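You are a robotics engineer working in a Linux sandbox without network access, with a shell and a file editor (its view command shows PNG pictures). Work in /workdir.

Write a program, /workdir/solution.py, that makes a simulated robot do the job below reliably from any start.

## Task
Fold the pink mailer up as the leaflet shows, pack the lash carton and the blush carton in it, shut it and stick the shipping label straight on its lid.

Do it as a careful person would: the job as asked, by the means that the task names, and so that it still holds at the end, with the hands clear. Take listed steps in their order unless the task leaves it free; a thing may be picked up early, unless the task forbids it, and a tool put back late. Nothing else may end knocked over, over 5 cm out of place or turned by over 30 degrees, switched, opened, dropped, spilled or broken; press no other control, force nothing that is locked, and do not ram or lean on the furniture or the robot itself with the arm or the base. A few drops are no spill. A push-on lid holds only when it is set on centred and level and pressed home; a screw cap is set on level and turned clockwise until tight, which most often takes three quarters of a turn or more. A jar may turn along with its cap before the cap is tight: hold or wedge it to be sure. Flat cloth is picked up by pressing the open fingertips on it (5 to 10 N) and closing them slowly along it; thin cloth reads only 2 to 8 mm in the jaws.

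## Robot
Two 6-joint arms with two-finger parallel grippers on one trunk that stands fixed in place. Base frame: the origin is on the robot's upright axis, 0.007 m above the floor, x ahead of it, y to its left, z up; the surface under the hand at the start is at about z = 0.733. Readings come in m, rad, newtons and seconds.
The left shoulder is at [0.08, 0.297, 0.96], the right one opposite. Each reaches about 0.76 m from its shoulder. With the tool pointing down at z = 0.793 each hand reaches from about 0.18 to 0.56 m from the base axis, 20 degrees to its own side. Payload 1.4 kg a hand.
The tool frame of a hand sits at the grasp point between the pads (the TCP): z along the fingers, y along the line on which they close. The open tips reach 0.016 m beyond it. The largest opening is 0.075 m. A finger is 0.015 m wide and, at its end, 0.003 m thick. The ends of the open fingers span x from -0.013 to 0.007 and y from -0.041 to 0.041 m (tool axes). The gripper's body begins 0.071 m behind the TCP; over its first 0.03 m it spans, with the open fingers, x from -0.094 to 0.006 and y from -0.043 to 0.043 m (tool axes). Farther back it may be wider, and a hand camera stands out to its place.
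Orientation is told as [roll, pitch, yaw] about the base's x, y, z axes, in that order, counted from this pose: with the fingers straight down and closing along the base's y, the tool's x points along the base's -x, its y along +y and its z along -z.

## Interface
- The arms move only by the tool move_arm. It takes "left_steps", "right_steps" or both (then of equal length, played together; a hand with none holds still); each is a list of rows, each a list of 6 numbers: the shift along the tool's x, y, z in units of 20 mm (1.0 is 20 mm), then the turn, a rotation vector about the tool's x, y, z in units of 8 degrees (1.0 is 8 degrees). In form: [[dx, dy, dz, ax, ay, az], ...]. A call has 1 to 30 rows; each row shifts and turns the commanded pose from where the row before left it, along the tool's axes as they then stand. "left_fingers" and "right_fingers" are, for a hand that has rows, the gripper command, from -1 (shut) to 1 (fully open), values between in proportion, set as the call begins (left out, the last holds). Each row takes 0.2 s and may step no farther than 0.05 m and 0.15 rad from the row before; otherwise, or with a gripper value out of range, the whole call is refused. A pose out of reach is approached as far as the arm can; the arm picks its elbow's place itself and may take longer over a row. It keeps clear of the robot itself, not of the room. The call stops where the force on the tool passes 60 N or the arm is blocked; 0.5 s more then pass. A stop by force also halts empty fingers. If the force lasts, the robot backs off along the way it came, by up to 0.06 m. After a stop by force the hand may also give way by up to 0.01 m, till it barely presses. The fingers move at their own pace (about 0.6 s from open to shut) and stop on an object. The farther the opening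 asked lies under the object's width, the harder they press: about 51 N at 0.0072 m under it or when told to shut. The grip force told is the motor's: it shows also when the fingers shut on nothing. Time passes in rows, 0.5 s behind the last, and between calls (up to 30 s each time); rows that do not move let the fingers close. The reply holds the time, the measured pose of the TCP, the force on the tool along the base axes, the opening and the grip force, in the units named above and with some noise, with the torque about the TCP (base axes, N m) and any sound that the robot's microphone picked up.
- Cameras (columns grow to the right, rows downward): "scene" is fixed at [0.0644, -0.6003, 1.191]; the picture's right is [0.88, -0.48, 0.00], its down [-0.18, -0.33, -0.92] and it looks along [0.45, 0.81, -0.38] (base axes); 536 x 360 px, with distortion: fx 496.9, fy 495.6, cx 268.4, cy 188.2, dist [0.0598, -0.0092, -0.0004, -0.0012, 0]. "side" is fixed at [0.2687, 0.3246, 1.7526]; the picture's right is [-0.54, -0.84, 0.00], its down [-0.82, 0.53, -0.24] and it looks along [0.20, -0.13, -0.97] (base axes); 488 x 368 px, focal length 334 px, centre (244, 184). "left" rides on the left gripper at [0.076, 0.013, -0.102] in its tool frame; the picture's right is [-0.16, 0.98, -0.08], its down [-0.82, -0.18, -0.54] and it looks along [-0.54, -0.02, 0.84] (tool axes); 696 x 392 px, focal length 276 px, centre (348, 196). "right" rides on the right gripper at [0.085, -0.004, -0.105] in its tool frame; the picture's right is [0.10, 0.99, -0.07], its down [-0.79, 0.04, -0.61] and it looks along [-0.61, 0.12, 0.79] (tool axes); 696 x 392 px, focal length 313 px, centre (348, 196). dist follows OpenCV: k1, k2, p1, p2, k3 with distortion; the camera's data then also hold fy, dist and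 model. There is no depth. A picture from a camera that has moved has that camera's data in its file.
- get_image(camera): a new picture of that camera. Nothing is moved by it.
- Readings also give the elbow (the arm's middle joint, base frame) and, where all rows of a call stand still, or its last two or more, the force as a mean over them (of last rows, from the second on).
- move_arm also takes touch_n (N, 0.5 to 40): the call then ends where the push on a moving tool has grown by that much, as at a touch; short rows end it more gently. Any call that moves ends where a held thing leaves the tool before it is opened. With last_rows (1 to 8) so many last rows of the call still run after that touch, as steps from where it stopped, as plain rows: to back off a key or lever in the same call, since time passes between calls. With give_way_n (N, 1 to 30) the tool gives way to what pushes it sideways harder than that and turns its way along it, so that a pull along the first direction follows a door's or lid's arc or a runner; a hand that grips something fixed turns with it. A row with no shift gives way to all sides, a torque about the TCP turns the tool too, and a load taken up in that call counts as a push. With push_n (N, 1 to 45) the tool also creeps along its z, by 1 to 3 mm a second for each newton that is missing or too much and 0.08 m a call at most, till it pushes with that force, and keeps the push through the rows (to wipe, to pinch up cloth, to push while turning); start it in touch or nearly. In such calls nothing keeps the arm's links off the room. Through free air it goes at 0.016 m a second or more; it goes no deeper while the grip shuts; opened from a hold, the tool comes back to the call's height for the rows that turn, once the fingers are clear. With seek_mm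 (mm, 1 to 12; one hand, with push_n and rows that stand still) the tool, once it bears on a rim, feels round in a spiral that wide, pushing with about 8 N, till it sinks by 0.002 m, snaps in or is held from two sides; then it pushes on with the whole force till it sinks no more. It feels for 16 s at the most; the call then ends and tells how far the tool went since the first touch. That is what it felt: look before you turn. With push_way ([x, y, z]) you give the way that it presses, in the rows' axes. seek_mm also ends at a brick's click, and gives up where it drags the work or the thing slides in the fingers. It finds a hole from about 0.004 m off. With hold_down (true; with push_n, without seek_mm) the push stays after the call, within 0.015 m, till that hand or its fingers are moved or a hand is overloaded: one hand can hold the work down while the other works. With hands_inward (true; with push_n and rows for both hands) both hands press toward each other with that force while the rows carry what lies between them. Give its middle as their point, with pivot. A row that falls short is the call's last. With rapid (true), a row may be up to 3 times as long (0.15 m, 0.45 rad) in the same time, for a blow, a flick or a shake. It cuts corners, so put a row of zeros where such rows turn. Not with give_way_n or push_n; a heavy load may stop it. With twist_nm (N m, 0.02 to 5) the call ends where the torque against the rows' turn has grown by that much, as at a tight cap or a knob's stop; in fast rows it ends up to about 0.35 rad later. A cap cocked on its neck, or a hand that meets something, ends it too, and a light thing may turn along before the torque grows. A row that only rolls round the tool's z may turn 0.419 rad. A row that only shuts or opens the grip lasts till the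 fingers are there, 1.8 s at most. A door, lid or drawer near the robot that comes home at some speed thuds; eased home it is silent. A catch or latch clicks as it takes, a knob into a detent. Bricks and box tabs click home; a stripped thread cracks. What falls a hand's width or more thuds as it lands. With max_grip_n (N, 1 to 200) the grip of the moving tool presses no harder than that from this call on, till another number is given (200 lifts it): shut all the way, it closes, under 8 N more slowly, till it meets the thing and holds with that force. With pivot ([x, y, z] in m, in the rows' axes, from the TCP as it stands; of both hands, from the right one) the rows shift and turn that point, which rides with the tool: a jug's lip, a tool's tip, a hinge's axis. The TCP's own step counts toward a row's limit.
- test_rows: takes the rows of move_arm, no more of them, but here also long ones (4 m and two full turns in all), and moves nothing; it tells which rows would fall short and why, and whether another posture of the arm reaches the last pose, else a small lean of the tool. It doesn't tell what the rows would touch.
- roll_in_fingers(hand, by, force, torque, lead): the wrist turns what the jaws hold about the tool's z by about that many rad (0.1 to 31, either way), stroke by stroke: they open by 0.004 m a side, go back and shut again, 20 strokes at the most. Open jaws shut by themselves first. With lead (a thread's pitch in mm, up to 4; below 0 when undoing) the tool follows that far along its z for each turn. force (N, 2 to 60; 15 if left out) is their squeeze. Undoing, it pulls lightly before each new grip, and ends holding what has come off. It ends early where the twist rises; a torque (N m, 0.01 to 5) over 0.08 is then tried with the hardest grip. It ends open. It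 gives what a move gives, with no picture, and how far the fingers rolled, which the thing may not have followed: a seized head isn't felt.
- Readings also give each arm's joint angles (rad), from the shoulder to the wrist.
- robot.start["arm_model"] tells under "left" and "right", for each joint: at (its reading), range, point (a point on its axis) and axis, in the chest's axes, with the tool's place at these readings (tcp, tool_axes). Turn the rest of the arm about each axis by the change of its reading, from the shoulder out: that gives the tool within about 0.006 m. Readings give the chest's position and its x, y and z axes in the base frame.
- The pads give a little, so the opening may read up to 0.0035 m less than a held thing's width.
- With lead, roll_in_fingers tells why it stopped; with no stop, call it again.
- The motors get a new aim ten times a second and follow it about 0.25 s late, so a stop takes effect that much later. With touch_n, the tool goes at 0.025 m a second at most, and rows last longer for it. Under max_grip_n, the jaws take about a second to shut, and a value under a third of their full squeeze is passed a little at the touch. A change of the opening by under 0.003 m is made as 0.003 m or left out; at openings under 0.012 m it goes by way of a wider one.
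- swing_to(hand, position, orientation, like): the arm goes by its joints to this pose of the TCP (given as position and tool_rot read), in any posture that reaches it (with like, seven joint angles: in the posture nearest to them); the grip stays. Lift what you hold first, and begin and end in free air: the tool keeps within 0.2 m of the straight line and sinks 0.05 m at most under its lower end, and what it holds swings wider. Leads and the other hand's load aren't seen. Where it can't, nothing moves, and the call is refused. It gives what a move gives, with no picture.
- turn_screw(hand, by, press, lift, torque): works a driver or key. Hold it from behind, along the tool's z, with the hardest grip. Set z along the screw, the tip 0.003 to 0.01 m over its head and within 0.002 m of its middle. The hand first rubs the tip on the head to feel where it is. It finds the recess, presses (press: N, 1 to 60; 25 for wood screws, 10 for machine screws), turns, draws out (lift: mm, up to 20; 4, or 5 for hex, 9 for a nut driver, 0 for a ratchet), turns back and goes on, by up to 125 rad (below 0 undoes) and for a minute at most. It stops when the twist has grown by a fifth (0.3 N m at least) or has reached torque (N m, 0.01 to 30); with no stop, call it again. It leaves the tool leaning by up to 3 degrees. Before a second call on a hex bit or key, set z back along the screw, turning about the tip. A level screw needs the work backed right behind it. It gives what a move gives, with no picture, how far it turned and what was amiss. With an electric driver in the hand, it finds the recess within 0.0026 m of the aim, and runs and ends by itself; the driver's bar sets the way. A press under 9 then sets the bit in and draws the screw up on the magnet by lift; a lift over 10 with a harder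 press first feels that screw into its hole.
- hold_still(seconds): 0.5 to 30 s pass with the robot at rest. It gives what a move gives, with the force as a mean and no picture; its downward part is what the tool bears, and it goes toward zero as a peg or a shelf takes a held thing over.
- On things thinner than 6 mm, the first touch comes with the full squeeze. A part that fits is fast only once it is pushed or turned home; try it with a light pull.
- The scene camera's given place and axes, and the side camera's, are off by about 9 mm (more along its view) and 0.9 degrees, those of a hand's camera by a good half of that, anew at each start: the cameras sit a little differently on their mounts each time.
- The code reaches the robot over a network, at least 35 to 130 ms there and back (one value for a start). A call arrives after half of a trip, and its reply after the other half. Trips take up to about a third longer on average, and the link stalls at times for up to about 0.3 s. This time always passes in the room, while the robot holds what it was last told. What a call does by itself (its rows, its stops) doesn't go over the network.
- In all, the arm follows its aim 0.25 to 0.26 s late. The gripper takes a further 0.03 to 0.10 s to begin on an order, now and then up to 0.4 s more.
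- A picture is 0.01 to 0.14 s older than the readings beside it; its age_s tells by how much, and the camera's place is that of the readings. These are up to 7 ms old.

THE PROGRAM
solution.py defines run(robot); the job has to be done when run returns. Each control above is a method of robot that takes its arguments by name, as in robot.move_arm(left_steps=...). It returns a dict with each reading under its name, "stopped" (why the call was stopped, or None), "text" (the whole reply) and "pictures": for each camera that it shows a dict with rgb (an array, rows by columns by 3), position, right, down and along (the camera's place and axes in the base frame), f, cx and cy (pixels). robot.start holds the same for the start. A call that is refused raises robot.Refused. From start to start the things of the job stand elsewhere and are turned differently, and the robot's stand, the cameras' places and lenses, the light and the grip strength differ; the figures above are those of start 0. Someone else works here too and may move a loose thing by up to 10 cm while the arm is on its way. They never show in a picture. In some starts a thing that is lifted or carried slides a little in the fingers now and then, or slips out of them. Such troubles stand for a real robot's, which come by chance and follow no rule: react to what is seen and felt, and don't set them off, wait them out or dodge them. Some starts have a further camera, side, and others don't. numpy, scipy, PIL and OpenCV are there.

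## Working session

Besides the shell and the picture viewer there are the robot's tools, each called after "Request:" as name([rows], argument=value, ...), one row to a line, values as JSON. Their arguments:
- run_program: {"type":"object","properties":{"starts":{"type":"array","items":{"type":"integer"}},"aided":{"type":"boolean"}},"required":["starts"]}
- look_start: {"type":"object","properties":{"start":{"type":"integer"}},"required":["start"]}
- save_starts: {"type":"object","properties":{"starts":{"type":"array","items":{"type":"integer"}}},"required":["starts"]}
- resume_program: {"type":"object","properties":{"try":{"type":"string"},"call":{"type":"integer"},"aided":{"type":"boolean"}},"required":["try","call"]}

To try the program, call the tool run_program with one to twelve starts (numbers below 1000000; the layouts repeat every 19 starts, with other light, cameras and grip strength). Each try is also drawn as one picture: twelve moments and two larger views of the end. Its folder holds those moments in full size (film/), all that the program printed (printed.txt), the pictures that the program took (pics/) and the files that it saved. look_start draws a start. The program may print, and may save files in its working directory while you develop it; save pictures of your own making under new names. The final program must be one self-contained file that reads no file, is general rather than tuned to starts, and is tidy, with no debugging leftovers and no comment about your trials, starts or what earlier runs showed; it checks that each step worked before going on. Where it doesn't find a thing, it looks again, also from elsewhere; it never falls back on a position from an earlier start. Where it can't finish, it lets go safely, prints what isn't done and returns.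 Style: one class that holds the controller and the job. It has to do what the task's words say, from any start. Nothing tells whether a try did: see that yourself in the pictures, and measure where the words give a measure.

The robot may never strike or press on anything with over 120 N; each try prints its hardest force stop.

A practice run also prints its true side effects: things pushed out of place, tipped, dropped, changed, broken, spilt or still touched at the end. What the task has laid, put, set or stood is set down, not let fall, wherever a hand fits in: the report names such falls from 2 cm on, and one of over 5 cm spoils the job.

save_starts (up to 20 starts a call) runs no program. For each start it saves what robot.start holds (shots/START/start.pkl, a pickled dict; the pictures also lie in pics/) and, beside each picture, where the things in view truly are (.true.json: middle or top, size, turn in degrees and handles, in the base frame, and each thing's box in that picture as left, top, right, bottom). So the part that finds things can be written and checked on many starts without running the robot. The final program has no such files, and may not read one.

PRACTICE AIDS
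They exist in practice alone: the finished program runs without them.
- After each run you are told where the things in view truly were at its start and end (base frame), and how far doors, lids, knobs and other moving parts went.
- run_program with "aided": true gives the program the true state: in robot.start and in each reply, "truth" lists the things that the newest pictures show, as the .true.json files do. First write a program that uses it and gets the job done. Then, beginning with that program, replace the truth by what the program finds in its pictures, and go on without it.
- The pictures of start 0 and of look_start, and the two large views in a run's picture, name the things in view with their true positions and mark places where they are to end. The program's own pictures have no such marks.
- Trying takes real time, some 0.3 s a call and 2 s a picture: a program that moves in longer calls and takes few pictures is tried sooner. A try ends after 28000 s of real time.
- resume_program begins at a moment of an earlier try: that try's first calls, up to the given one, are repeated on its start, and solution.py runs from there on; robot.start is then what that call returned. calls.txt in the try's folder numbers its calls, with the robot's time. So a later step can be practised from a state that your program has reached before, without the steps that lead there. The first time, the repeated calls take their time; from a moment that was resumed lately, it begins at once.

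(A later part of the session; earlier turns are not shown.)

View /workdir/v/a.png

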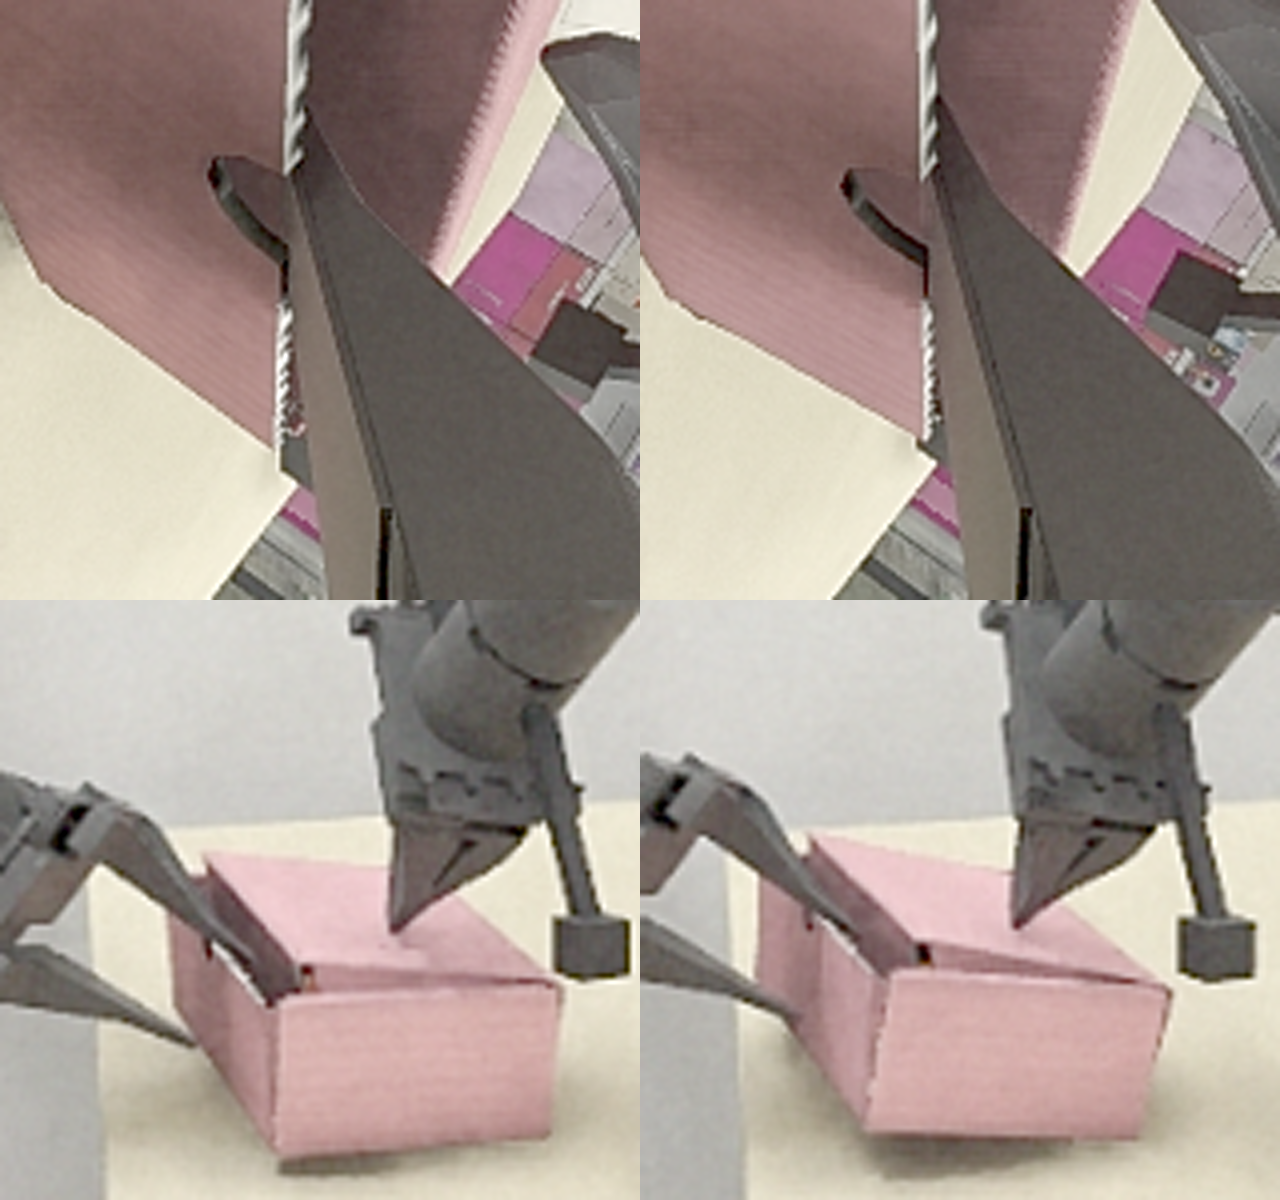

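```bash
cd /workdir && python3 t111.py 136 138 139 | grep -E "^(--|turn|out)" | sed -E 's/ low\[[^]]*\]//; s/-- runs.//; s/ tf=[0-9]+//' | tr '\n' ' ' | sed -E 's/ (13[0-9]_)/\n\1/g' | cut -c1-120
```

```text
136_start1007 turn horn[20 16 50] pitch 45 l=82 fw=85 out horn[22 14 54] pitch 45 l=89 fw=85
136_start1008 turn horn[17 14 49] pitch 44 l=88 fw=84 out horn[24 -4 91] pitch 50 l=92 fw=89
136_start1009 turn horn[17 14 52] pitch 49 l=79 fw=86 out horn[18 -26 92] pitch 52 l=91 fw=89
136_start1012 turn horn[18 12 47] pitch 47 l=83 fw=86 out horn[20 9 53] pitch 46 l=90 fw=84
136_start1013 turn horn[14 14 49] pitch 48 l=76 fw=87 out horn[21 -19 92] pitch 52 l=91 fw=89
136_start1014 turn horn[24 14 49] pitch 45 l=87 fw=85 out horn[27 -1 83] pitch 47 l=92 fw=88
136_start1018 turn horn[17 18 51] pitch 46 l=84 fw=86 out horn[25 -10 93] pitch 52 l=92 fw=89
136_start1020 turn horn[21 16 48] pitch 43 l=87 fw=84 out horn[26 9 83] pitch 45 l=87 fw=88
136_start1022 turn horn[18 16 48] pitch 46 l=87 fw=86 out horn[24 -15 92] pitch 53 l=90 fw=89
136_start1024 turn horn[15 17 50] pitch 47 l=84 fw=86 out horn[18 13 55] pitch 44 l=91 fw=84
136_start1025 turn horn[16 15 48] pitch 47 l=85 fw=86 out horn[22 -12 91] pitch 51 l=88 fw=89
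136_start1026 turn horn[18 16 49] pitch 46 l=86 fw=85 out horn[26 -11 93] pitch 51 l=90 fw=89
138_start1027 turn horn[14 14 51] pitch 48 l=87 fw=86 out horn[20 -16 92] pitch 51 l=92 fw=89
138_start1032 turn horn[17 14 49] pitch 46 l=87 fw=85 out horn[23 -10 92] pitch 51 l=89 fw=89
138_start1035 turn horn[14 16 51] pitch 48 l=83 fw=86 out horn[17 13 54] pitch 50 l=92 fw=84
138_start1036 turn horn[17 16 49] pitch 47 l=82 fw=86 out horn[19 12 54] pitch 46 l=89 fw=84
138_start1039 turn horn[17 14 51] pitch 48 l=88 fw=85 out horn[23 -11 93] pitch 51 l=89 fw=89
138_start1040 turn horn[18 16 48] pitch 44 l=86 fw=84 out horn[22 13 55] pitch 48 l=89 fw=84
139_start1007 turn horn[22 21 45] pitch 48 l=80 fw=86 out horn[20 -21 92] pitch 52 l=89 fw=89
139_start1013 turn horn[14 16 46] pitch 47 l=82 fw=86 out horn[18 -18 94] pitch 51 l=84 fw=89
139_start1027 turn horn[16 19 44] pitch 48 l=85 fw=86 out horn[20 -15 93] pitch 51 l=91 fw=89
139_start1032 turn horn[17 18 44] pitch 45 l=88 fw=86 out horn[16 -8 87] pitch 47 l=88 fw=89
139_start1035 turn horn[15 23 42] pitch 49 l=79 fw=87 out horn[15 15 55] pitch 55 l=89 fw=84
139_start1036 turn horn[23 22 41] pitch 46 l=78 fw=85 out horn[22 -24 92] pitch 50 l=82 fw=89
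139_start1040 turn horn[23 21 43] pitch 45 l=86 fw=85 out horn[25 -16 91] pitch 52 l=92 fw=89
139_start1041 turn horn[17 24 43] pitch 49 l=80 fw=86 out horn[15 -11 93] pitch 53 l=82 fw=89
139_start1042 turn horn[24 19 48] pitch 48 l=66 fw=87 out horn[23 -27 86] pitch 50 l=56 fw=89 turn horn[22 18 49] pitch 
139_start1043 turn horn[22 19 45] pitch 49 l=79 fw=87 out horn[27 -16 92] pitch 51 l=84 fw=89
139_start1044 turn horn[15 19 43] pitch 50 l=79 fw=88 out horn[14 13 53] pitch 55 l=89 fw=84
139_start1045 turn horn[20 20 44] pitch 49 l=79 fw=87 out horn[18 -21 93] pitch 52 l=90 fw=89 
```

```bash
cd /workdir && cat >> dev/tklib.py <<'E'
def rehook(j,X):
    j.move(speed=60,left=[j.horn(-43,45,20,(0,3,0)),j.horn(-50,75,4,(0,2,0)),j.horn(-100,100,0),j.horn(-130,130,0)],right=[j.behind(push=3),j.behind(push=2),j.behind(),j.behind(y=84),j.behind(-130,80,120)])
    j.locate(SIDE,{'lid':45,'tuck':62})
    MailerJob.horn=lambda self,y,z,pitch,push=(0,0,0),width=60,dx=0: self.near("left", (X+dx, y, z), slant(pitch, 90) + [0.6, 0, 0], (-1, 0, 0), push, (0, -width / 2, 0))
    j.hook_tuck()
E
cat dev/tklib.py > dev/e31.py; cat >> dev/e31.py <<'E'
def experiment(j,tag):
    rehook(j,-22)
    press_in(j); flat = partial(j.horn, pitch=52, width=40)
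    j.move(fingers={"left": 40}, speed=60, left=[flat(-44, 55)], right=[top(j,72, 0, 6)]); wv(j,'turn')
    for y,z in((-51,61),(-58,67),(-64,74),(-71,81),(-78,88),(-85,95),(-92,102)):
        j.move(speed=60, left=[flat(y,z)], right=[top(j,74, 0, 8, -2)]); wv(j,f'out{z}')
E
sed -i 's/r=62,x=42):/r=62,x=5):/' dev/e31.py; K=1 ./build.sh dev/e31.py
```

```text
(no output)
```

Request:
resume_program(try="139_start1044", call=519, aided=true)

```text
start 1044: the program ran to its end; ended at 772 s after 38 calls; force stops 0; side effects: order box lid is still touched; picture: runs/141_start1044/film.png
truly, at the start (base frame, m): pink mailer middle [0.401, -0.124, 0.732], turned -99.0 degrees; lash carton middle [0.479, 0.153, 0.739], turned 37.0 degrees; pink mailer inside top [0.405, -0.125, 0.733], turned -99.0 degrees; blush carton middle [0.557, 0.27, 0.74], turned -18.0 degrees; shipping label middle [0.446, -0.536, 0.805], turned -91.0 degrees; pink mailer right front ear middle [0.296, -0.229, 0.732], turned to -0.0 degrees (shut 90.0, open 0.0); pink mailer right outer wall middle [0.38, -0.252, 0.732], turned to -0.0 degrees (shut 90.0, open 0.0); pink mailer right wall top middle [0.375, -0.287, 0.732], turned to 0.0 degrees (shut 90.0, open 0.0); pink mailer front wall middle [0.314, -0.11, 0.732], turned to 0.0 degrees (shut 90.0, open 0.0); pink mailer right inner wall middle [0.369, -0.321, 0.732], turned to 0.0 degrees (shut 90.0, open 0.0); pink mailer right back ear middle [0.467, -0.256, 0.732], turned to 0.0 degrees (shut 90.0, open 0.0); pink mailer back wall middle [0.488, -0.138, 0.732], turned to -0.0 degrees (shut 90.0, open 0.0); pink mailer left front ear middle [0.334, 0.008, 0.732], turned to -0.0 degrees (shut 90.0, open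 0.0); pink mailer right lid wing middle [0.556, -0.26, 0.732], turned to 0.0 degrees (shut 90.0, open 0.0); pink mailer left outer wall middle [0.421, 0.004, 0.732], turned to -0.0 degrees (shut 90.0, open 0.0); pink mailer lid middle [0.573, -0.151, 0.732], turned to -0.0 degrees (shut 90.0, open 0.0)
truly, at the end (base frame, m): pink mailer middle [0.432, 0.011, 0.732], turned -96.0 degrees; lash carton middle [0.436, -0.017, 0.742], turned -94.0 degrees; shipping label middle [0.446, -0.536, 0.805], turned -91.0 degrees; pink mailer lid middle [0.432, 0.011, 0.794], turned to 89.6 degrees (shut 90.0, open 0.0); pink mailer back wall middle [0.487, 0.005, 0.763], turned to 90.8 degrees (shut 90.0, open 0.0); pink mailer tuck flap middle [0.378, 0.016, 0.766], turned to 90.1 degrees (shut 90.0, open 0.0); pink mailer front wall middle [0.375, 0.017, 0.763], turned to 89.3 degrees (shut 90.0, open 0.0); pink mailer right wall top middle [0.421, -0.084, 0.795], turned to 88.5 degrees (shut 90.0, open 0.0); pink mailer right lid wing middle [0.423, -0.076, 0.771], turned to 89.0 degrees (shut 90.0, open 0.0); pink mailer right inner wall middle [0.422, -0.08, 0.764], turned to 90.8 degrees (shut 90.0, open 0.0); pink mailer left lid wing middle [0.442, 0.097, 0.771], turned to 89.0 degrees (shut 90.0, open 0.0); pink mailer left wall top middle [0.442, 0.105, 0.795], turned to 86.0 degrees (shut 90.0, open 0.0); pink mailer right outer wall middle [0.421, -0.087, 0.763], turned to 89.6 degrees (shut 90.0, open 0.0); pink mailer left inner wall middle [0.442, 0.101, 0.764], turned to 93.4 degrees (shut 90.0, open 0.0); pink mailer left outer wall middle [0.442, 0.109, 0.763], turned to 89.6 degrees (shut 90.0, open 0.0); pink mailer left front ear middle [0.41, 0.109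, 0.762], turned to 89.5 degrees (shut 90.0, open 0.0)
truly, parts that move: pink mailer right front ear turns from 90 (shut) to 0 (open) degrees: -0 at the start, -0 to -0 on the way, -0 at the end; pink mailer right outer wall turns from 90 (shut) to 0 (open) degrees: -0 at the start, -0 to 89.6 on the way, 89.6 at the end; pink mailer right wall top turns from 90 (shut) to 0 (open) degrees: 0 at the start, 0 to 88.6 on the way, 88.5 at the end; pink mailer front wall turns from 90 (shut) to 0 (open) degrees: 0 at the start, 0 to 89.5 on the way, 89.3 at the end; pink mailer right inner wall turns from 90 (shut) to 0 (open) degrees: 0 at the start, 0 to 90.8 on the way, 90.8 at the end; pink mailer right back ear turns from 90 (shut) to 0 (open) degrees: 0 at the start, 0 to 0 on the way, 0 at the end; pink mailer back wall turns from 90 (shut) to 0 (open) degrees: -0 at the start, -0 to 90.8 on the way, 90.8 at the end; pink mailer left front ear turns from 90 (shut) to 0 (open) degrees: -0 at the start, -0 to 89.5 on the way, 89.5 at the end
```

```bash
cd /workdir; grep -v "^\[" $(ls -d runs/* | tail -1)/out.txt | cut -c1-200
```

```text
resumed /workdir/runs/139_start1044/state_519_mid.pkl
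hooked horn[-20 12 42] low[-10 -43 19] p28 l=50 tf=108 fw=89 foot[-1 -1 0] yaw-11 lag[3 3 3] r[0 0 -2]
in14 horn[-22 13 37] low[-11 -42 15] p27 l=75 tf=116 fw=87 foot[-3 -9 0] yaw-12 lag[0 -3 -1] r[1 4 2]
turn horn[-24 19 45] low[-20 -7 15] p51 l=79 tf=129 fw=88 foot[-1 -17 0] yaw-11 lag[0 -9 -8] r[0 -4 -3]
out61 horn[-23 15 50] low[-20 -13 21] p49 l=80 tf=124 fw=87 foot[-1 -13 0] yaw-8 lag[-1 -4 -9] r[-1 2 0]
out67 horn[-24 7 56] low[-21 -19 26] p51 l=80 tf=114 fw=87 foot[-1 -14 0] yaw-8 lag[-2 -5 -9] r[-1 3 0]
out74 horn[-25 -1 63] low[-22 -28 33] p51 l=80 tf=97 fw=87 foot[0 -12 0] yaw-8 lag[-3 -5 -9] r[0 4 0]
out81 horn[-26 -14 81] low[-22 -39 49] p55 l=89 tf=90 fw=89 foot[8 -6 0] yaw-8 lag[2 -2 1] r[7 8 -9]
out88 horn[-26 -21 87] low[-22 -45 55] p55 l=89 tf=90 fw=89 foot[8 -6 0] yaw-8 lag[2 -1 0] r[8 8 -9]
out95 horn[-25 -27 93] low[-21 -52 62] p55 l=89 tf=90 fw=89 foot[8 -6 0] yaw-8 lag[2 -1 0] r[8 9 -10]
out102 horn[-24 -34 102] low[-20 -59 70] p55 l=90 tf=90 fw=89 foot[8 -6 0] yaw-8 lag[2 -1 1] r[8 9 -10]
```

```bash
cd /workdir && cat src/f_lid.py && cat build.sh && wc -l src/*.py
```

```text
    # ---------------------------------------------------------------- the lid

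    def over_tray(self, hand):
        """A path point from which the hand can come down on the open lid."""
        return self.near(hand, (-170, 10, 220), slant(35, 10), (-1, 0, 0))

    def turn_wing(self, hand):
        """Pinches a wing, pulls the lid upright by it and bends it so that it stays half way in."""
        def point(lid, angle, back=0, pull=0):
            along = turn(1, (11 - angle / 10) * DEG) @ slant(90, -35)
            return self.near(hand, (-108, 184, CARD / 2) - back * along, along, push=(0, -pull, 0),
                             on=self.panel("left wing", lid=lid, wing=angle))

        lid, wing = self.angles["lid"], self.angles[hand + " wing"]
        self.go(hand, [self.aside(hand), point(lid, wing, 75), point(lid, wing)], 44, speed=200); status(self, "astride", hand); snap(self, "t")
        self.grip_card(hand, "lid's wing")
        if lid < -6:
            self.go(hand, [point(lid / 2, wing, 0, 2)] + [point(14, 20, 0, 3)] * 2); status(self, "upright", hand)
        self.go(hand, [point(0, angle) for angle in (35, 60, 85, 102)]); status(self, "turned", hand); snap(self, "t f")
        self.go(hand, [point(0, 80), point(0, 60), point(0, 50, 70)], 44); status(self, "off", hand)
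        self.angles["lid"] = 0

    def fold_wing(self, hand, jaws):
        """Pushes a wing on round with one finger and narrows the jaws over it and the lid; it springs back square."""
        def point(angle, push=0, gap=3, radius=39, width=66):
            frame = self.panel("left wing", lid=self.angles["lid"] + 2.5 * push * np.cos(angle * DEG), wing=angle)
            place = carry(frame, (-87.2 - radius, 172 + angle / 17, -gap))
            return self.near(hand, place, slant(42, 0), (1, 0, 0), push * frame[:3, 2], (0, width / 2, 0))

        half_round = self.near(hand, (-190, 20, 130), slant(45, 0))
        self.go(hand, [half_round, point(20, 0, 16, 80), point(40, 0, 8, 28)], 66, speed=200); status(self, "at", hand); snap(self, "t")
        self.go(hand, [point(54, 0.5, 3, 29), point(70, 3, 3, 32), point(90, 3.3, 3, 34)], speed=100); status(self, 90, hand); snap(self, "t")
        self.go(hand, [point(115, 3.3, 3, 35), point(135, 3.3, 3, 37)], speed=100); status(self, 135, hand); snap(self, "t f")
        path = [point(angle, 0, 2, 38, width) for angle, width in [(135, 50), (145, 26)] + [(165, 14)] * 3]
        self.go(hand, path, jaws, squeeze=200); status(self, 170, hand); snap(self, "t")
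        path = [path[-1], point(150, 0, 2, 34, 36), point(120, 0, 2, 34), point(80, 0, 40, 34)]
        self.go(hand, path + [half_round, self.aside(hand)], 66); status(self, "off", hand)

    def fold_tuck(self, hand):
        """Pinches the tuck flap on the upright lid and bends it so that it stays half way in."""
        def point(angle, lid, back=0):
            along = slant(90, -65)
            return self.near(hand, (-55, 258, CARD / 2) - back * along, along, (-1, 0, 0),
                             on=self.panel("tuck", lid=lid, tuck=angle))

        above = self.near(hand, (-115, carry(self.panel("lid"), (0, 270, 0))[1], 215), slant(30, 0), (-1, 0, 0))
        self.go(hand, [self.over_tray(hand), above, point(0, self.angles["lid"])], 36, speed=200); status(self, "at", hand)
        self.grip_card(hand, "tuck flap")
        self.go(hand, [point(angle, -5) for angle in (20, 45, 70, 92)]); status(self, 90, hand)
        self.go(hand, [point(70, -3), point(45, 0)]); status(self, 45, hand)
        self.go(hand, [point(45, 0, back) for back in (0, 0, 50)], 36); status(self, "off", hand)

    def lower_lid(self):
        """Pushes the lid down with its tuck flap outside, so that it stays half shut."""
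        def point(lid, up=0, press=0):
            place = carry(self.panel("tuck", lid=lid), (-10, 250, 0)) + [0, 20, up]
            return self.near("left", place, slant(35, 0), (-1, 0, 0), (0, 0, -press))

        lid = self.angles["lid"]
        self.go("left", [self.over_tray("left"), point(lid, 45)], 40, speed=200); status(self, "over", "left")
        self.go("left", [point(lid, 3)] + [point(angle, 0, 1.8) for angle in np.linspace(lid + 12, 80, 5)], speed=100); status(self, 80, "left")
        self.go("left", [point(50), point(45, 40)]); status(self, "off", "left")

    def horn(self, y, z, pitch, push=(0, 0, 0), width=60):
        """The path point at which the back of a left finger, with the jaws open, faces the tuck flap."""
        return self.near("left", (20, y, z), slant(pitch, 90) + [0.6, 0, 0], (-1, 0, 0), push, (0, -width / 2, 0))

    def behind(self, x=-12, y=64.5, z=33, push=0):
        """The path point at which the right hand backs the mailer's back wall."""
        return self.near("right", (x, y, z), slant(58, 0), push=(0, -push, 0), at=(-25, y, 55))

    def hook_tuck(self):
        """Bends the tuck flap in by its edge with a left finger, which ends between it and the front wall."""
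        def bend(lid, tuck, pitch, force):
            """Pushes the flap's edge toward the lid's hinge; tells by how much the finger fell short."""
            edge = carry(self.panel("tuck", lid=lid, tuck=tuck), (0, 286, 0))
            push = force * unit([0, 56.5, 57] - edge)
            self.move(speed=60, left=[self.horn(edge[1] - 5.5, edge[2] - 18, pitch, push)],
                      right=[self.behind(push=0.9 * push[1])]); status(self, f"bend {tuck} {force:.1f}", "left", "right"); snap(self, "L", 1.5)
            return -self.lag("left") @ self.box[:3, 1]

        lid, tuck = self.angles["lid"], self.angles["tuck"]
        _, y, z = carry(self.panel("tuck"), (0, 286, 0))
        self.move(fingers={"left": 60, "right": 46}, speed=200,
                  left=[self.horn(y - 24, z + 25, 0)] * 2 + [self.horn(y - 22, z - 18, -8)],
                  right=[self.behind(-130, 74, 120), self.behind(-30, 74, 50), self.behind()])
        self.settle(*SIDE); status(self, "behind", *SIDE)
        force = 0
        for *step, more in ((lid, tuck + 12, -8, 1.2), (lid / 2 + 21, 78, -6, 0.8), (41, 98, -2, 0.5),
                            (43, 112, 4, 0.3), (50, 112, 10, 0), (58, 112, 18, 0)):
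            force = np.clip(force + more + 0.08 * bend(*step, force + more), 0, 4.5)
        self.move(speed=60, left=[self.horn(-43, 40, 24, (0, force, -1.5))] * 2, right=[self.behind(push=0.9 * force)])
        self.move(left=[self.horn(-47, 40, 24)], right=[self.behind()]); status(self, "hooked", *SIDE); snap(self, "L", 1.5)

    def tuck_in(self):
        """Pushes the lid down with the right fingertips, while the left finger serves as a shoehorn.

        That finger slides out flat as soon as the flap is in, for a lid that is nearly shut would clamp it.
        """
        def point(lid, up=0, press=0, draw=0):
            place = carry(self.panel("lid", lid=lid), (-42, 181, 0)) + [0, 0, up]
            return self.near("right", place, slant(45, -10), (-1, 0, 0), (0, -draw, -press))

        self.go("right", [self.behind(y=84), self.behind(-70, 80, 135), point(55, 35)], 0, speed=200); status(self, "above", *SIDE)
        self.go("right", [point(58, 3)], speed=60)
        for lid in range(62, 82, 2):
            press = lid - 56
            self.go("right", [point(lid, 0, press, press * (76 - lid) / 30)], speed=60)
            if self.place_of("right")[2] < 92:
                break
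        status(self, f"in1{press}", *SIDE); snap(self, "L f", 1.2)
        flat = partial(self.horn, pitch=52, width=40)
        self.move(fingers={"left": 40}, speed=60, left=[flat(-44, 55)], right=[point(72, 0, 6)]); status(self, "turn", *SIDE)
        self.move(speed=60, left=[flat(-58, 67), flat(-85, 95)], right=[point(74, 0, 8, -2)]); status(self, "out", *SIDE)
        self.move(left=[self.shifted("left", (-60, -10, 30)), self.stand_by("left")], right=[point(85, 0, 8)])
        self.go("right", [point(85), point(85, 40)]); status(self, "shut", *SIDE)

    def on_top(self, hand, x, y, up, press=0):
        """The path point at which shut fingertips press on the shut lid."""
        return self.near(hand, (x, y, LID_TOP + up), slant(25, 0), (-1, 0, 0), (0, 0, -press))

    def press_lid(self):
        """Presses the lid home and holds it there until its crease has set."""
        point = partial(self.on_top, "right", -30, -22)
        self.go("right", [point(45), point(0), point(0, 14)], 0, speed=100)
        self.wait(7); status(self, "held", "right")
        height = self.place_of("right")[2]
        self.go("right", [point(0), point(70)]); status(self, "off", "right")
        require(abs(height - LID_TOP) < 10, "the lid did not go down")
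#!/bin/bash
# build.sh exp.py : dev build ; build.sh : final
cd /workdir
if [ -n "$1" ]; then cat src/[a-y]_*.py dev/devlib.py $@ > solution.py; echo "K=${K:-99}" >> solution.py; cat src/[a-y]_*.py dev/devlib.py > lib.py; else python3 strip.py > solution.py; fi
python3 -m py_compile solution.py
   451 src/a_head.py
   212 src/b_core.py
   142 src/c_calib.py
   207 src/c_see.py
   119 src/c_track.py
   141 src/d_plan.py
   384 src/e_fold.py
   130 src/f_lid.py
   157 src/f_pack.py
   102 src/g_label.py
   176 src/h_job.py
     5 src/z_run.py
  2226 total
```

```bash
cd /workdir && cat src/g_label.py src/c_track.py src/h_job.py
```

```text
    # ---------------------------------------------------------------- the label

    def on_label(self, frame, dip, rake, back=0, up=0):
        """The path point at which the right hand has the label's near end between its jaws."""
        tilt = turn(0, -dip * DEG)
        rot = aimed(tilt @ slant(90, 90 + rake), tilt @ slant(90, rake))
        return spot(frame, (rake * abs(rake) / 90, -29.5 - back, up), rot)

    def laying(self, lid, rake, back=0, up=0):
        """The path point at which the right hand lays the label on a frame, as flat as its body lets it."""
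        return self.on_label(lid, 18 + rake**2 / 200, rake, back, up)

    def push_mailer(self, target):
        """Pushes the shut mailer to a pose: its right end from the front, its left end from the front or the back."""
        def beside(*steps):
            return {hand: [self.near(hand, (-70, np.copysign(62 + gap, -way), z), slant(27, 0), (-1, 0, 0))
                           for gap, z in steps] for hand, way in ways.items()}

        ways = {"left": carry(invert(self.box) @ target, (-70, 0, 0))[1], "right": 1}
        self.move(fingers=dict.fromkeys(SIDE, 0), speed=200, **beside((18, 140), (18, 45)))
        self.move(speed=60, **beside((0, 45))); status(self, "beside", *SIDE)
        self.box = target
        self.move(speed=40, **beside((0, 45), (0, 45))); status(self, "turned", *SIDE)
        self.move(**beside((16, 45), (16, 120)))
        self.locate(SIDE)

    def label_approach(self, dip, rake):
        """How wide the jaws open to take the label, and the path points that bring them down before its end."""
        width = 26 + 1.2 * (dip - 25)
        back = 31 - width / 2 * np.sin(dip * DEG)
        return width, [self.on_label(self.label, dip, rake, back, up) for up in (75, 40, 0)]

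    def label_grasp(self, box):
        """The best way to bring the label to a mailer at a pose: its merit, the label's frame there, dip and rake."""
        def rated(yaw, dip, rake):
            lid = box @ level_pose(0, 0, LID_TOP, yaw)
            ease = self.ease("right", *self.label_approach(dip, rake)[1], self.laying(lid, rake, 22, 4), feeder=False)
            return min(ease, 12) - (dip + abs(rake)) / 6, lid, dip, rake

        options = product((0, np.pi), range(25, 51, 5), range(-39, 40, 13))
        return max((rated(*option) for option in options), key=lambda way: way[0])

    def take_label(self):
        """Pinches the label's free end and peels it off the feeder; gives its frame on the lid and the grasp's rake."""
        self.find_label()
        places = [level_pose(455, *self.box[1:3, 3], yaw * DEG) for yaw in (-88, -60)]
        best = max(places, key=lambda place: self.label_grasp(place)[0] - 2 * abs(yaw_of(invert(self.box) @ place)))
        for gain in (3, 6):
            if self.label_grasp(best)[0] > self.label_grasp(self.box)[0] + gain:
                self.push_mailer(best)
                self.find_label()
        _, lid, dip, rake = self.label_grasp(self.box)
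        point = partial(self.on_label, self.label, dip, rake)
        width, path = self.label_approach(dip, rake)
        self.go("right", path, width, speed=200)
        self.settle("right"); status(self, f"before {dip} {rake} {_:.0f}", "right")
        self.go("right", [point()], speed=60)
        self.settle("right", within=2)
        self.grip("right"); status(self, "grip", "right")
        self.way_back["right"] = [point(10, 70), point()]
        self.go("right", [point(10, 70)], speed=60)
        return lid, rake

    def line_label_up(self, lid, rake):
        """Looks at the held label over the lid; gives the frame to aim at, which allows for how it sits in the jaws."""
        self.go("right", [self.laying(lid, rake, 0, 70), self.laying(lid, rake, -2, 40)], speed=120)
        self.go("left", [self.near("left", (x, 20, 165), slant(8, 0), (-1, 0, 0)) for x in (-200, -28)], 75, speed=200)
        self.settle("right"); status(self, "above", "right")
        usual = self.tip("right") @ invert(self.on_label(BASE, -6, rake)[0])
        held = self.trace_label([self.look("left")], usual)
        require(held is not None, "the label was not seen in the jaws")
        slip = invert(held) @ usual; dprint('slip', slip[:2, 3], yaw_of(slip) / DEG); cartons(self)
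        lid = lid @ (slip if abs(yaw_of(slip)) > 4 * DEG else pose(slip[:3, 3]))
        self.go("right", [self.laying(lid, rake, -2, 40)])
        self.settle("right")
        return lid

    def lay_label(self, lid, rake):
        """Lays the held label on the lid and pins it with the left hand while the right lets go."""
        point, pin = partial(self.laying, lid, rake), partial(self.on_top, "left", 0, 15 * np.sign(lid[0, 1]))
        self.way_back.clear()
        self.move(fingers={"left": 0}, speed=50, left=[self.goal["left"]],
                  right=[point(-2, 26), point(1, 14), point(3, 4)]); status(self, "down", "right")
        self.go("left", [pin(15), pin(0), pin(0, 8), pin(0, 8)], speed=100); status(self, "press", "left", "right")
        self.go("right", [point(3, 8)] * 3 + [point(24, 9)], 14, speed=40); status(self, "out", "right")
        self.go("right", [(pose((0, -aside, 0)) @ point(24, up)[0], SLACK)
                          for aside, up in ((40, 30), (110, 80), (230, 90))]); status(self, "away", "right")
        self.go("left", [pin(0), pin(12)], speed=100)

    def dab_label(self):
        """Presses the label down in its middle and toward its corners."""
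        dabs = product(((0, -10), (-14, -30), (20, -30), (20, 30), (-14, 30)),
                       ((12, 0), (0, 0), (0, 6), (0, 6), (0, 0), (12, 0)))
        self.go("left", [self.on_top("left", *place, *step) for place, step in dabs], 0, speed=100); status(self, "dabbed", "left")

    def label_on_lid(self):
        """Whether the left camera sees the label lying straight in the middle of the lid."""
        views = self.look_from(left=self.on_top("left", 25, 0, 70))
        label = self.trace_label(views, self.box @ pose((0, 0, LID_TOP)), hidden=-np.inf); cartons(self); dprint('on lid', label is not None and ((invert(self.box) @ label)[:2, 3], wrap(yaw_of(label) - yaw_of(self.box)) / DEG))
        self.go("left", [self.stand_by("left")], speed=220)
        return label is not None and abs(wrap(yaw_of(label) - yaw_of(self.box))) < 8 * DEG

    # ---------------------------------------------------------------- following the mailer as it is folded

    def evidence(self, view):
        """Adds to a view where it shows pink card (1) or clearly none (-1), and its edges as doubled directions."""
        red, blue, light = self.hues(view)
        (table, card), arms = self.colours[view["name"]], np.zeros(view["rgb"].shape[:2], np.uint8)
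        usual = (card - table) @ [2, -2.5, 0.5]
        pink = np.minimum(4 * (2 * red + 0.5 * blue) / usual - 2.4, view["rgb"][..., 0] / 12 - 3.5).clip(-1, 1)
        for hand in set(SIDE) - {view["name"]}:
            balls = arm_balls(arm_frames(hand, self.read_joints(hand)))
            for pixel, depth, radius in zip(*project(view, balls[:, :3]), balls[:, 3]):
                if depth > 60:
                    cv2.circle(arms, np.int32(pixel).tolist(), int(view["f"] * radius / depth), 1, -1)
        dark = cv2.morphologyEx(np.uint8((light < -0.7) & (pink < 0)), cv2.MORPH_OPEN, np.ones((7, 7), np.uint8))
        other = (arms | dark).astype(bool) & (pink < 0)
        for name in CARTONS:
            other |= self.carton_pixels(view, name)[0]
        pixel = np.linalg.norm((view["eye"] - self.box)[:3, 3]) / view["f"]
        colour = log_colour(view["rgb"])
        slope = cv2.Sobel(colour, -1, 1, 0) + 1j * cv2.Sobel(colour, -1, 0, 1)
        lit = 1 - cv2.dilate(dark, np.ones((7, 7), np.uint8))
        edges = (slope**2).sum(2) / ((np.abs(slope)**2).sum(2) + 0.1) * lit
        edges = cv2.GaussianBlur(np.float32(np.dstack([edges.real, edges.imag])), (0, 0), 2 / pixel)
        pink = cv2.resize(np.float32(pink * ~other), None, fx=0.5, fy=0.5, interpolation=cv2.INTER_AREA)
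        return dict(view, pink=pink, edges=edges, pixel=min(pixel, 1.3))

    def agreement(self, views, box, angles):
        """The pink and the other area that the mailer would cover in the views, and the length of its edges seen."""
        frames = box @ np.array(list(folded(angles).values()))
        corners, points, ahead = (np.einsum("nij,nj->ni", frames[index, :3], places) for index, places in MODEL)
        sums = np.zeros(3)
        for view in views:
            cover = np.zeros_like(view["pink"])
            for polygon in np.int32(8 * project(view, corners)[0].clip(-9e3, 9e3) - 4).reshape(-1, 8, 2):
                cv2.fillConvexPoly(cover, polygon, 1, shift=4)
            covered = view["pink"][cover > 0] * (2 * view["pixel"])**2
            sums[:2] += covered.clip(0).sum(), -covered.clip(None, 0).sum()
            pixels, depth = project(view, points)
            shown = in_view(view, pixels, depth)
            eye = np.einsum("pji,pj->pi", frames[:, :3, :3], view["eye"][:3, 3] - frames[:, :3, 3])[:, None]
            rays = (points[shown] - view["eye"][:3, 3]) @ frames[:, :3, :3]
            share = (CARD / 2 - eye[..., 2]) / (rays[..., 2] + 1e-9)
            x, y = (np.abs(eye[..., i] + share * rays[..., i] - EXTENTS[:, i, None]) < EXTENTS[:, i + 2, None]
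                    for i in (0, 1))
            shown[shown] = ~(x & y & (share > 0) & (share < 0.99)).any(0)
            if shown.any():
                steps = (project(view, ahead[shown])[0] - pixels[shown]) @ [1, 1j]
                found = sample(view["edges"], pixels[shown][None])[0] @ [1, -1j]
                sums[2] -= (found * steps**2 / (np.abs(steps) + 1e-6)).real.sum() * view["pixel"]
        return sums

    def fit_mailer(self, views, names, widely=False):
        """Fits the mailer's pose and the named creases to the views; gives the share of it that they contradict."""
        start = self.box
        guess = np.r_[0, 0, 0, [self.angles[name] for name in names]]
        ranges = [range(-120, 121, 30)] * 2 + [range(-180, 181, 30)] + [
            range(*SWING.get(name.split()[-1], (0, 101)), 4) for name in names]

        def unpack(x):
            angles = {**self.angles, **dict(zip(names, x[3:]))}
            angles.update({side + " top": angles[side + " inner"] for side in SIDE})
            return start @ level_pose(x[0], x[1], 0, x[2] / 120), angles

        def cost(x):
            pink, other, length = self.agreement(views, *unpack(x))
            return (other - pink) / 16 - length + 0.5 * np.abs(x - guess)[3:].clip(0, 30).sum()

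        def scan(x, indices, stride=1):
            grid = list(product(*(ranges[index][::stride] for index in indices)))
            trials = np.tile(x, (len(grid) + 1, 1))
            trials[1:, indices] = grid
            return min(trials, key=cost)

        def polish(x, count, step):
            simplex = x[:count] + step * np.r_[np.zeros((1, count)), np.eye(count)]
            fit = minimize(lambda part: cost(np.r_[part, x[count:]]), x[:count], method="Nelder-Mead",
                           options=dict(initial_simplex=simplex, xatol=0.7, fatol=3, maxfev=30 * count))
            return np.r_[fit.x, x[count:]]

        x = polish(polish(scan(guess, [0, 1, 2]) if widely else guess, 3, 25), 3, -6)
        for pair in (("left outer", "left inner"), ("right outer", "right inner"), ("back", "lid"), ("lid", "tuck")):
            if set(pair) <= set(names):
                x = scan(x, [3 + names.index(name) for name in pair], 3)
        for step in (4, -4, 2):
            for index in range(3, len(x)):
                x = scan(x, [index])
            x = polish(x, len(x), step)
        self.box, angles = unpack(x)
        self.angles.update(angles)
        pink, other, _ = self.agreement(views, self.box, angles)
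        return (other + 500) / (pink + other + 1)

    def stand_by(self, hand):
        """A path point beside the mailer from which the hand's camera sees all of it."""
        side = SIDE[hand]
        x, y = np.clip(self.box[0, 3] - 10, 380, 440), np.clip(self.box[1, 3], -100, 200) + 200 * side
        return spot(BASE, (x, y, self.table + 150), aimed(slant(20, -65 * side), slant(90, 150 * side)))

    def locate(self, hands, expected=()):
        """Lets hands stand by and measures the mailer's pose and some creases, given with their expected angles.

        Where that doesn't explain the pictures, it searches widely and for all creases.
        """
        self.travel(0, {hand: self.stand_by(hand) for hand in hands})
        self.angles.update(expected)
        loose = self.loose_creases()
        names = [name for name in loose if name in expected or (name in ("back", "lid") and self.angles["back"] > 50)]
        views = [self.evidence(self.look(camera)) for camera in self.colours]
        doubt = self.fit_mailer(views, names); seen(self, doubt, names)
        if doubt > 0.08:
            doubt = self.fit_mailer(views, loose, widely=True); seen(self, doubt, loose)
        require(doubt < 0.15, "the mailer was lost from sight")

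    def loose_creases(self):
        """The creases that the rolled sides don't hold."""
        return [name for name in list(PANELS)[1:] if "top" not in name
                and ("wing" in name or name.split()[0] not in self.rolled)
                and not (self.rolled and name in ("front", "back"))]

    # ---------------------------------------------------------------- the job, stage by stage

    def survey(self):
        """Calibrates on the blank, finds the table and the things on it, and plans where to work."""
        self.look_round(self.calibrate())
        self.find_label()
        self.plan_places(); dprint({k: v[:2, 3].round().tolist() for k, v in self.places.items()}, self.corner[:2, 3])

    def lay_out(self):
        """Moves the cartons out of the way and slides the blank to where both hands reach it."""
        self.clear_room()
        self.locate(SIDE)
        self.bring_blank()

    def raise_walls(self):
        """Creases the front and back walls so that they stay up."""
        angles = self.angles
        if max(angles["front"], angles["back"]) < 12:
            self.bring_blank()
            self.bend_back_wall(self.places["walls"])
            self.locate(["left"], {"back": 22, "left back ear": 22})
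            require(angles["back"] >= 12, "the back wall stayed flat")
        if angles["front"] < 20:
            self.raise_front_wall()
        else:
            self.take_front_wall("right", partial(self.on_front_wall, "right", max(40, angles["front"])))
        self.crease_front_wall()
        self.take_wing()
        self.crease_back_wall()
        self.leave_front_wall("right")
        self.locate(SIDE, {"front": 61, "back": 90, "lid": -32,
                           "left back ear": -41, "right back ear": -41, "left front ear": 16})
        require(angles["front"] > 40 and angles["back"] > 70, "a wall sprang back too far")

    def build_side(self, hand):
        """Folds a side's ears in, raises its outer wall, rolls the inner wall over them and locks it."""
        angles, outer, inner = self.angles, hand + " outer", hand + " inner"
        self.hold_front_wall(OTHER[hand], self.places[hand])
        self.locate([hand])
        if angles[outer] < 75:
            self.clicked = False
            for berth, wall in product((0, 4, 8), ("back", "front")):
                if angles[f"{hand} {wall} ear"] < 68:
                    self.fold_ear(hand, wall, berth)
                    self.locate([hand], {f"{hand} {wall} ear": 85})
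            require(min(angles[hand + " back ear"], angles[hand + " front ear"]) >= 62, "an ear sprang back too far")
            if angles[outer] < 28:
                if not self.rolled:
                    self.straighten_back_wall(hand)
                self.lift_side(hand)
                self.locate([hand], {outer: 44, inner: 0})
                require(angles[outer] >= 28, "the outer wall stayed down")
            self.roll_side(hand)
            self.lock_side(hand)
        for tries in range(3):
            self.locate([hand], {outer: 90, inner: 86})
            require(angles[outer] >= 75, "the inner wall did not lock")
            self.press_ridge(hand)
            if self.clicked:
                break
            require(tries < 2, "the tabs did not click home")
            self.lock_side(hand, from_above=True)
        self.leave_front_wall(OTHER[hand])
        self.locate(SIDE, {outer: 90, inner: 90})
        require(angles[outer] >= 75, "the side came open again")
        loose = set(self.loose_creases()) | {hand + " top"}
        self.rolled.add(hand)
        angles.update(dict.fromkeys(loose - set(self.loose_creases()), 90))

    def pack(self):
        """Lays both cartons in the tray where the lid's flaps pass them."""
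        self.go("right", [self.near("right", (-260, -80, 150), slant(20, 25), slant(90, -120))])
        shifts = dict.fromkeys(CARTONS, 0)
        for _ in range(12):
            self.look_into_tray()
            name = next((name for name in CARTONS if self.jut(name) > 1 + 1.5 * shifts[name]), None)
            if name is None:
                return self.locate(SIDE)
            if self.in_tray(self.cartons[name][0]):
                self.shift_carton(name)
                shifts[name] += 1
            else:
                self.bring_carton(name)
        raise RuntimeError("a carton is not in its place in the tray")

    def bend_flaps(self, hand):
        """Folds the lid's wing on a hand's side; the right hand then creases the tuck flap too."""
        angles, wing = self.angles, hand + " wing"
        self.hold_front_wall(OTHER[hand], self.places["lid"] if hand == "left" else None)
        self.locate([hand])
        if angles[wing] < 40:
            self.turn_wing(hand)
        for least, jaws in ((83, 14), (82, 12), (80, 0)):
            if angles[wing] < least:
                self.fold_wing(hand, jaws)
                self.locate([hand], {wing: 85})
        require(angles[wing] >= 80, "the wing sprang back too far")
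        if hand == "right":
            self.fold_tuck(hand)
        self.leave_front_wall(OTHER[hand])
        self.locate(SIDE, {"lid": 0, "tuck": 44} if hand == "right" else ())
        require(hand == "left" or angles["tuck"] > 25, "the tuck flap sprang back too far")

    def shut(self):
        """Lowers the lid, tucks its flap in behind the front wall and presses it home."""
        if self.angles["lid"] < 30:
            self.lower_lid()
            self.locate(SIDE, {"lid": 43, "tuck": self.angles["tuck"]})
        if self.angles["lid"] < 66:
            self.hook_tuck()
            self.tuck_in()
            self.locate(SIDE, {"lid": 88, "tuck": 90})
            require(self.angles["lid"] >= 66, "the tuck flap did not stay in")
        self.press_lid()
        self.angles["tuck"] = 90
        self.locate(SIDE, {"lid": 90})
        require(self.angles["lid"] > 87.5, "the lid is not home")

    def stick_label(self):
        """Takes the label off its feeder and sticks it on the middle of the lid."""
        if not self.label_on_lid():
            lid, rake = self.take_label()
            self.lay_label(self.line_label_up(lid, rake), rake)
        self.dab_label()
        require(self.label_on_lid(), "the label does not lie straight on the lid")

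    def back_off(self):
        """Puts back what a hand carries, lets go of the mailer and takes both hands clear."""
        for hand in sorted(SIDE, key=lambda name: -self.load[name][0, 2]):
            with suppress(RuntimeError, self.robot.Refused):
                if hand in self.way_back:
                    self.go(hand, self.rise(hand, 90) + self.way_back.pop(hand), speed=100)
            with suppress(RuntimeError, self.robot.Refused):
                here = self.tip(hand)
                self.go(hand, [(here, SLACK)] * 3, min(75, self.opening(hand) + 30))
                self.go(hand, [(here @ pose((0, 0, -45)), SLACK)])
            with suppress(RuntimeError, self.robot.Refused):
                self.go(hand, self.rise(hand))
            with suppress(RuntimeError, self.robot.Refused):
                self.go(hand, [self.stand_by(hand)])

    def stages(self):
        """The job's stages in their order, by name."""
        return {"finding the things": self.survey,
                "laying the blank out": self.lay_out,
                "raising the front and back walls": self.raise_walls,
                "folding the right side": partial(self.build_side, "right"),
                "folding the left side": partial(self.build_side, "left"),
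                "packing the cartons": self.pack,
                "folding the left wing": partial(self.bend_flaps, "left"),
                "folding the right wing and the tuck flap": partial(self.bend_flaps, "right"),
                "shutting the lid": self.shut,
                "sticking the label on": self.stick_label}

    def attempt(self, name, stage):
        """Does a stage and tells whether it worked; after a trouble it backs off, looks anew and tries again."""
        for tries in range(4):
            try:
                if tries and self.places:
                    self.locate(SIDE, self.angles)
                stage()
                return True
            except (RuntimeError, self.robot.Refused) as trouble:
                print(f"Trouble while {name}: {trouble}."); troubled(self)
                self.back_off()
        return False

    def work(self):
        """Does the whole job and prints how it ended."""
        stages = self.stages()
        for index, (name, stage) in enumerate(stages.items()):
            if not self.attempt(name, stage):
                print("Not done: " + ", ".join(list(stages)[index:]) + ".")
                return
        print("The mailer is folded, packed, shut and labelled.")
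```

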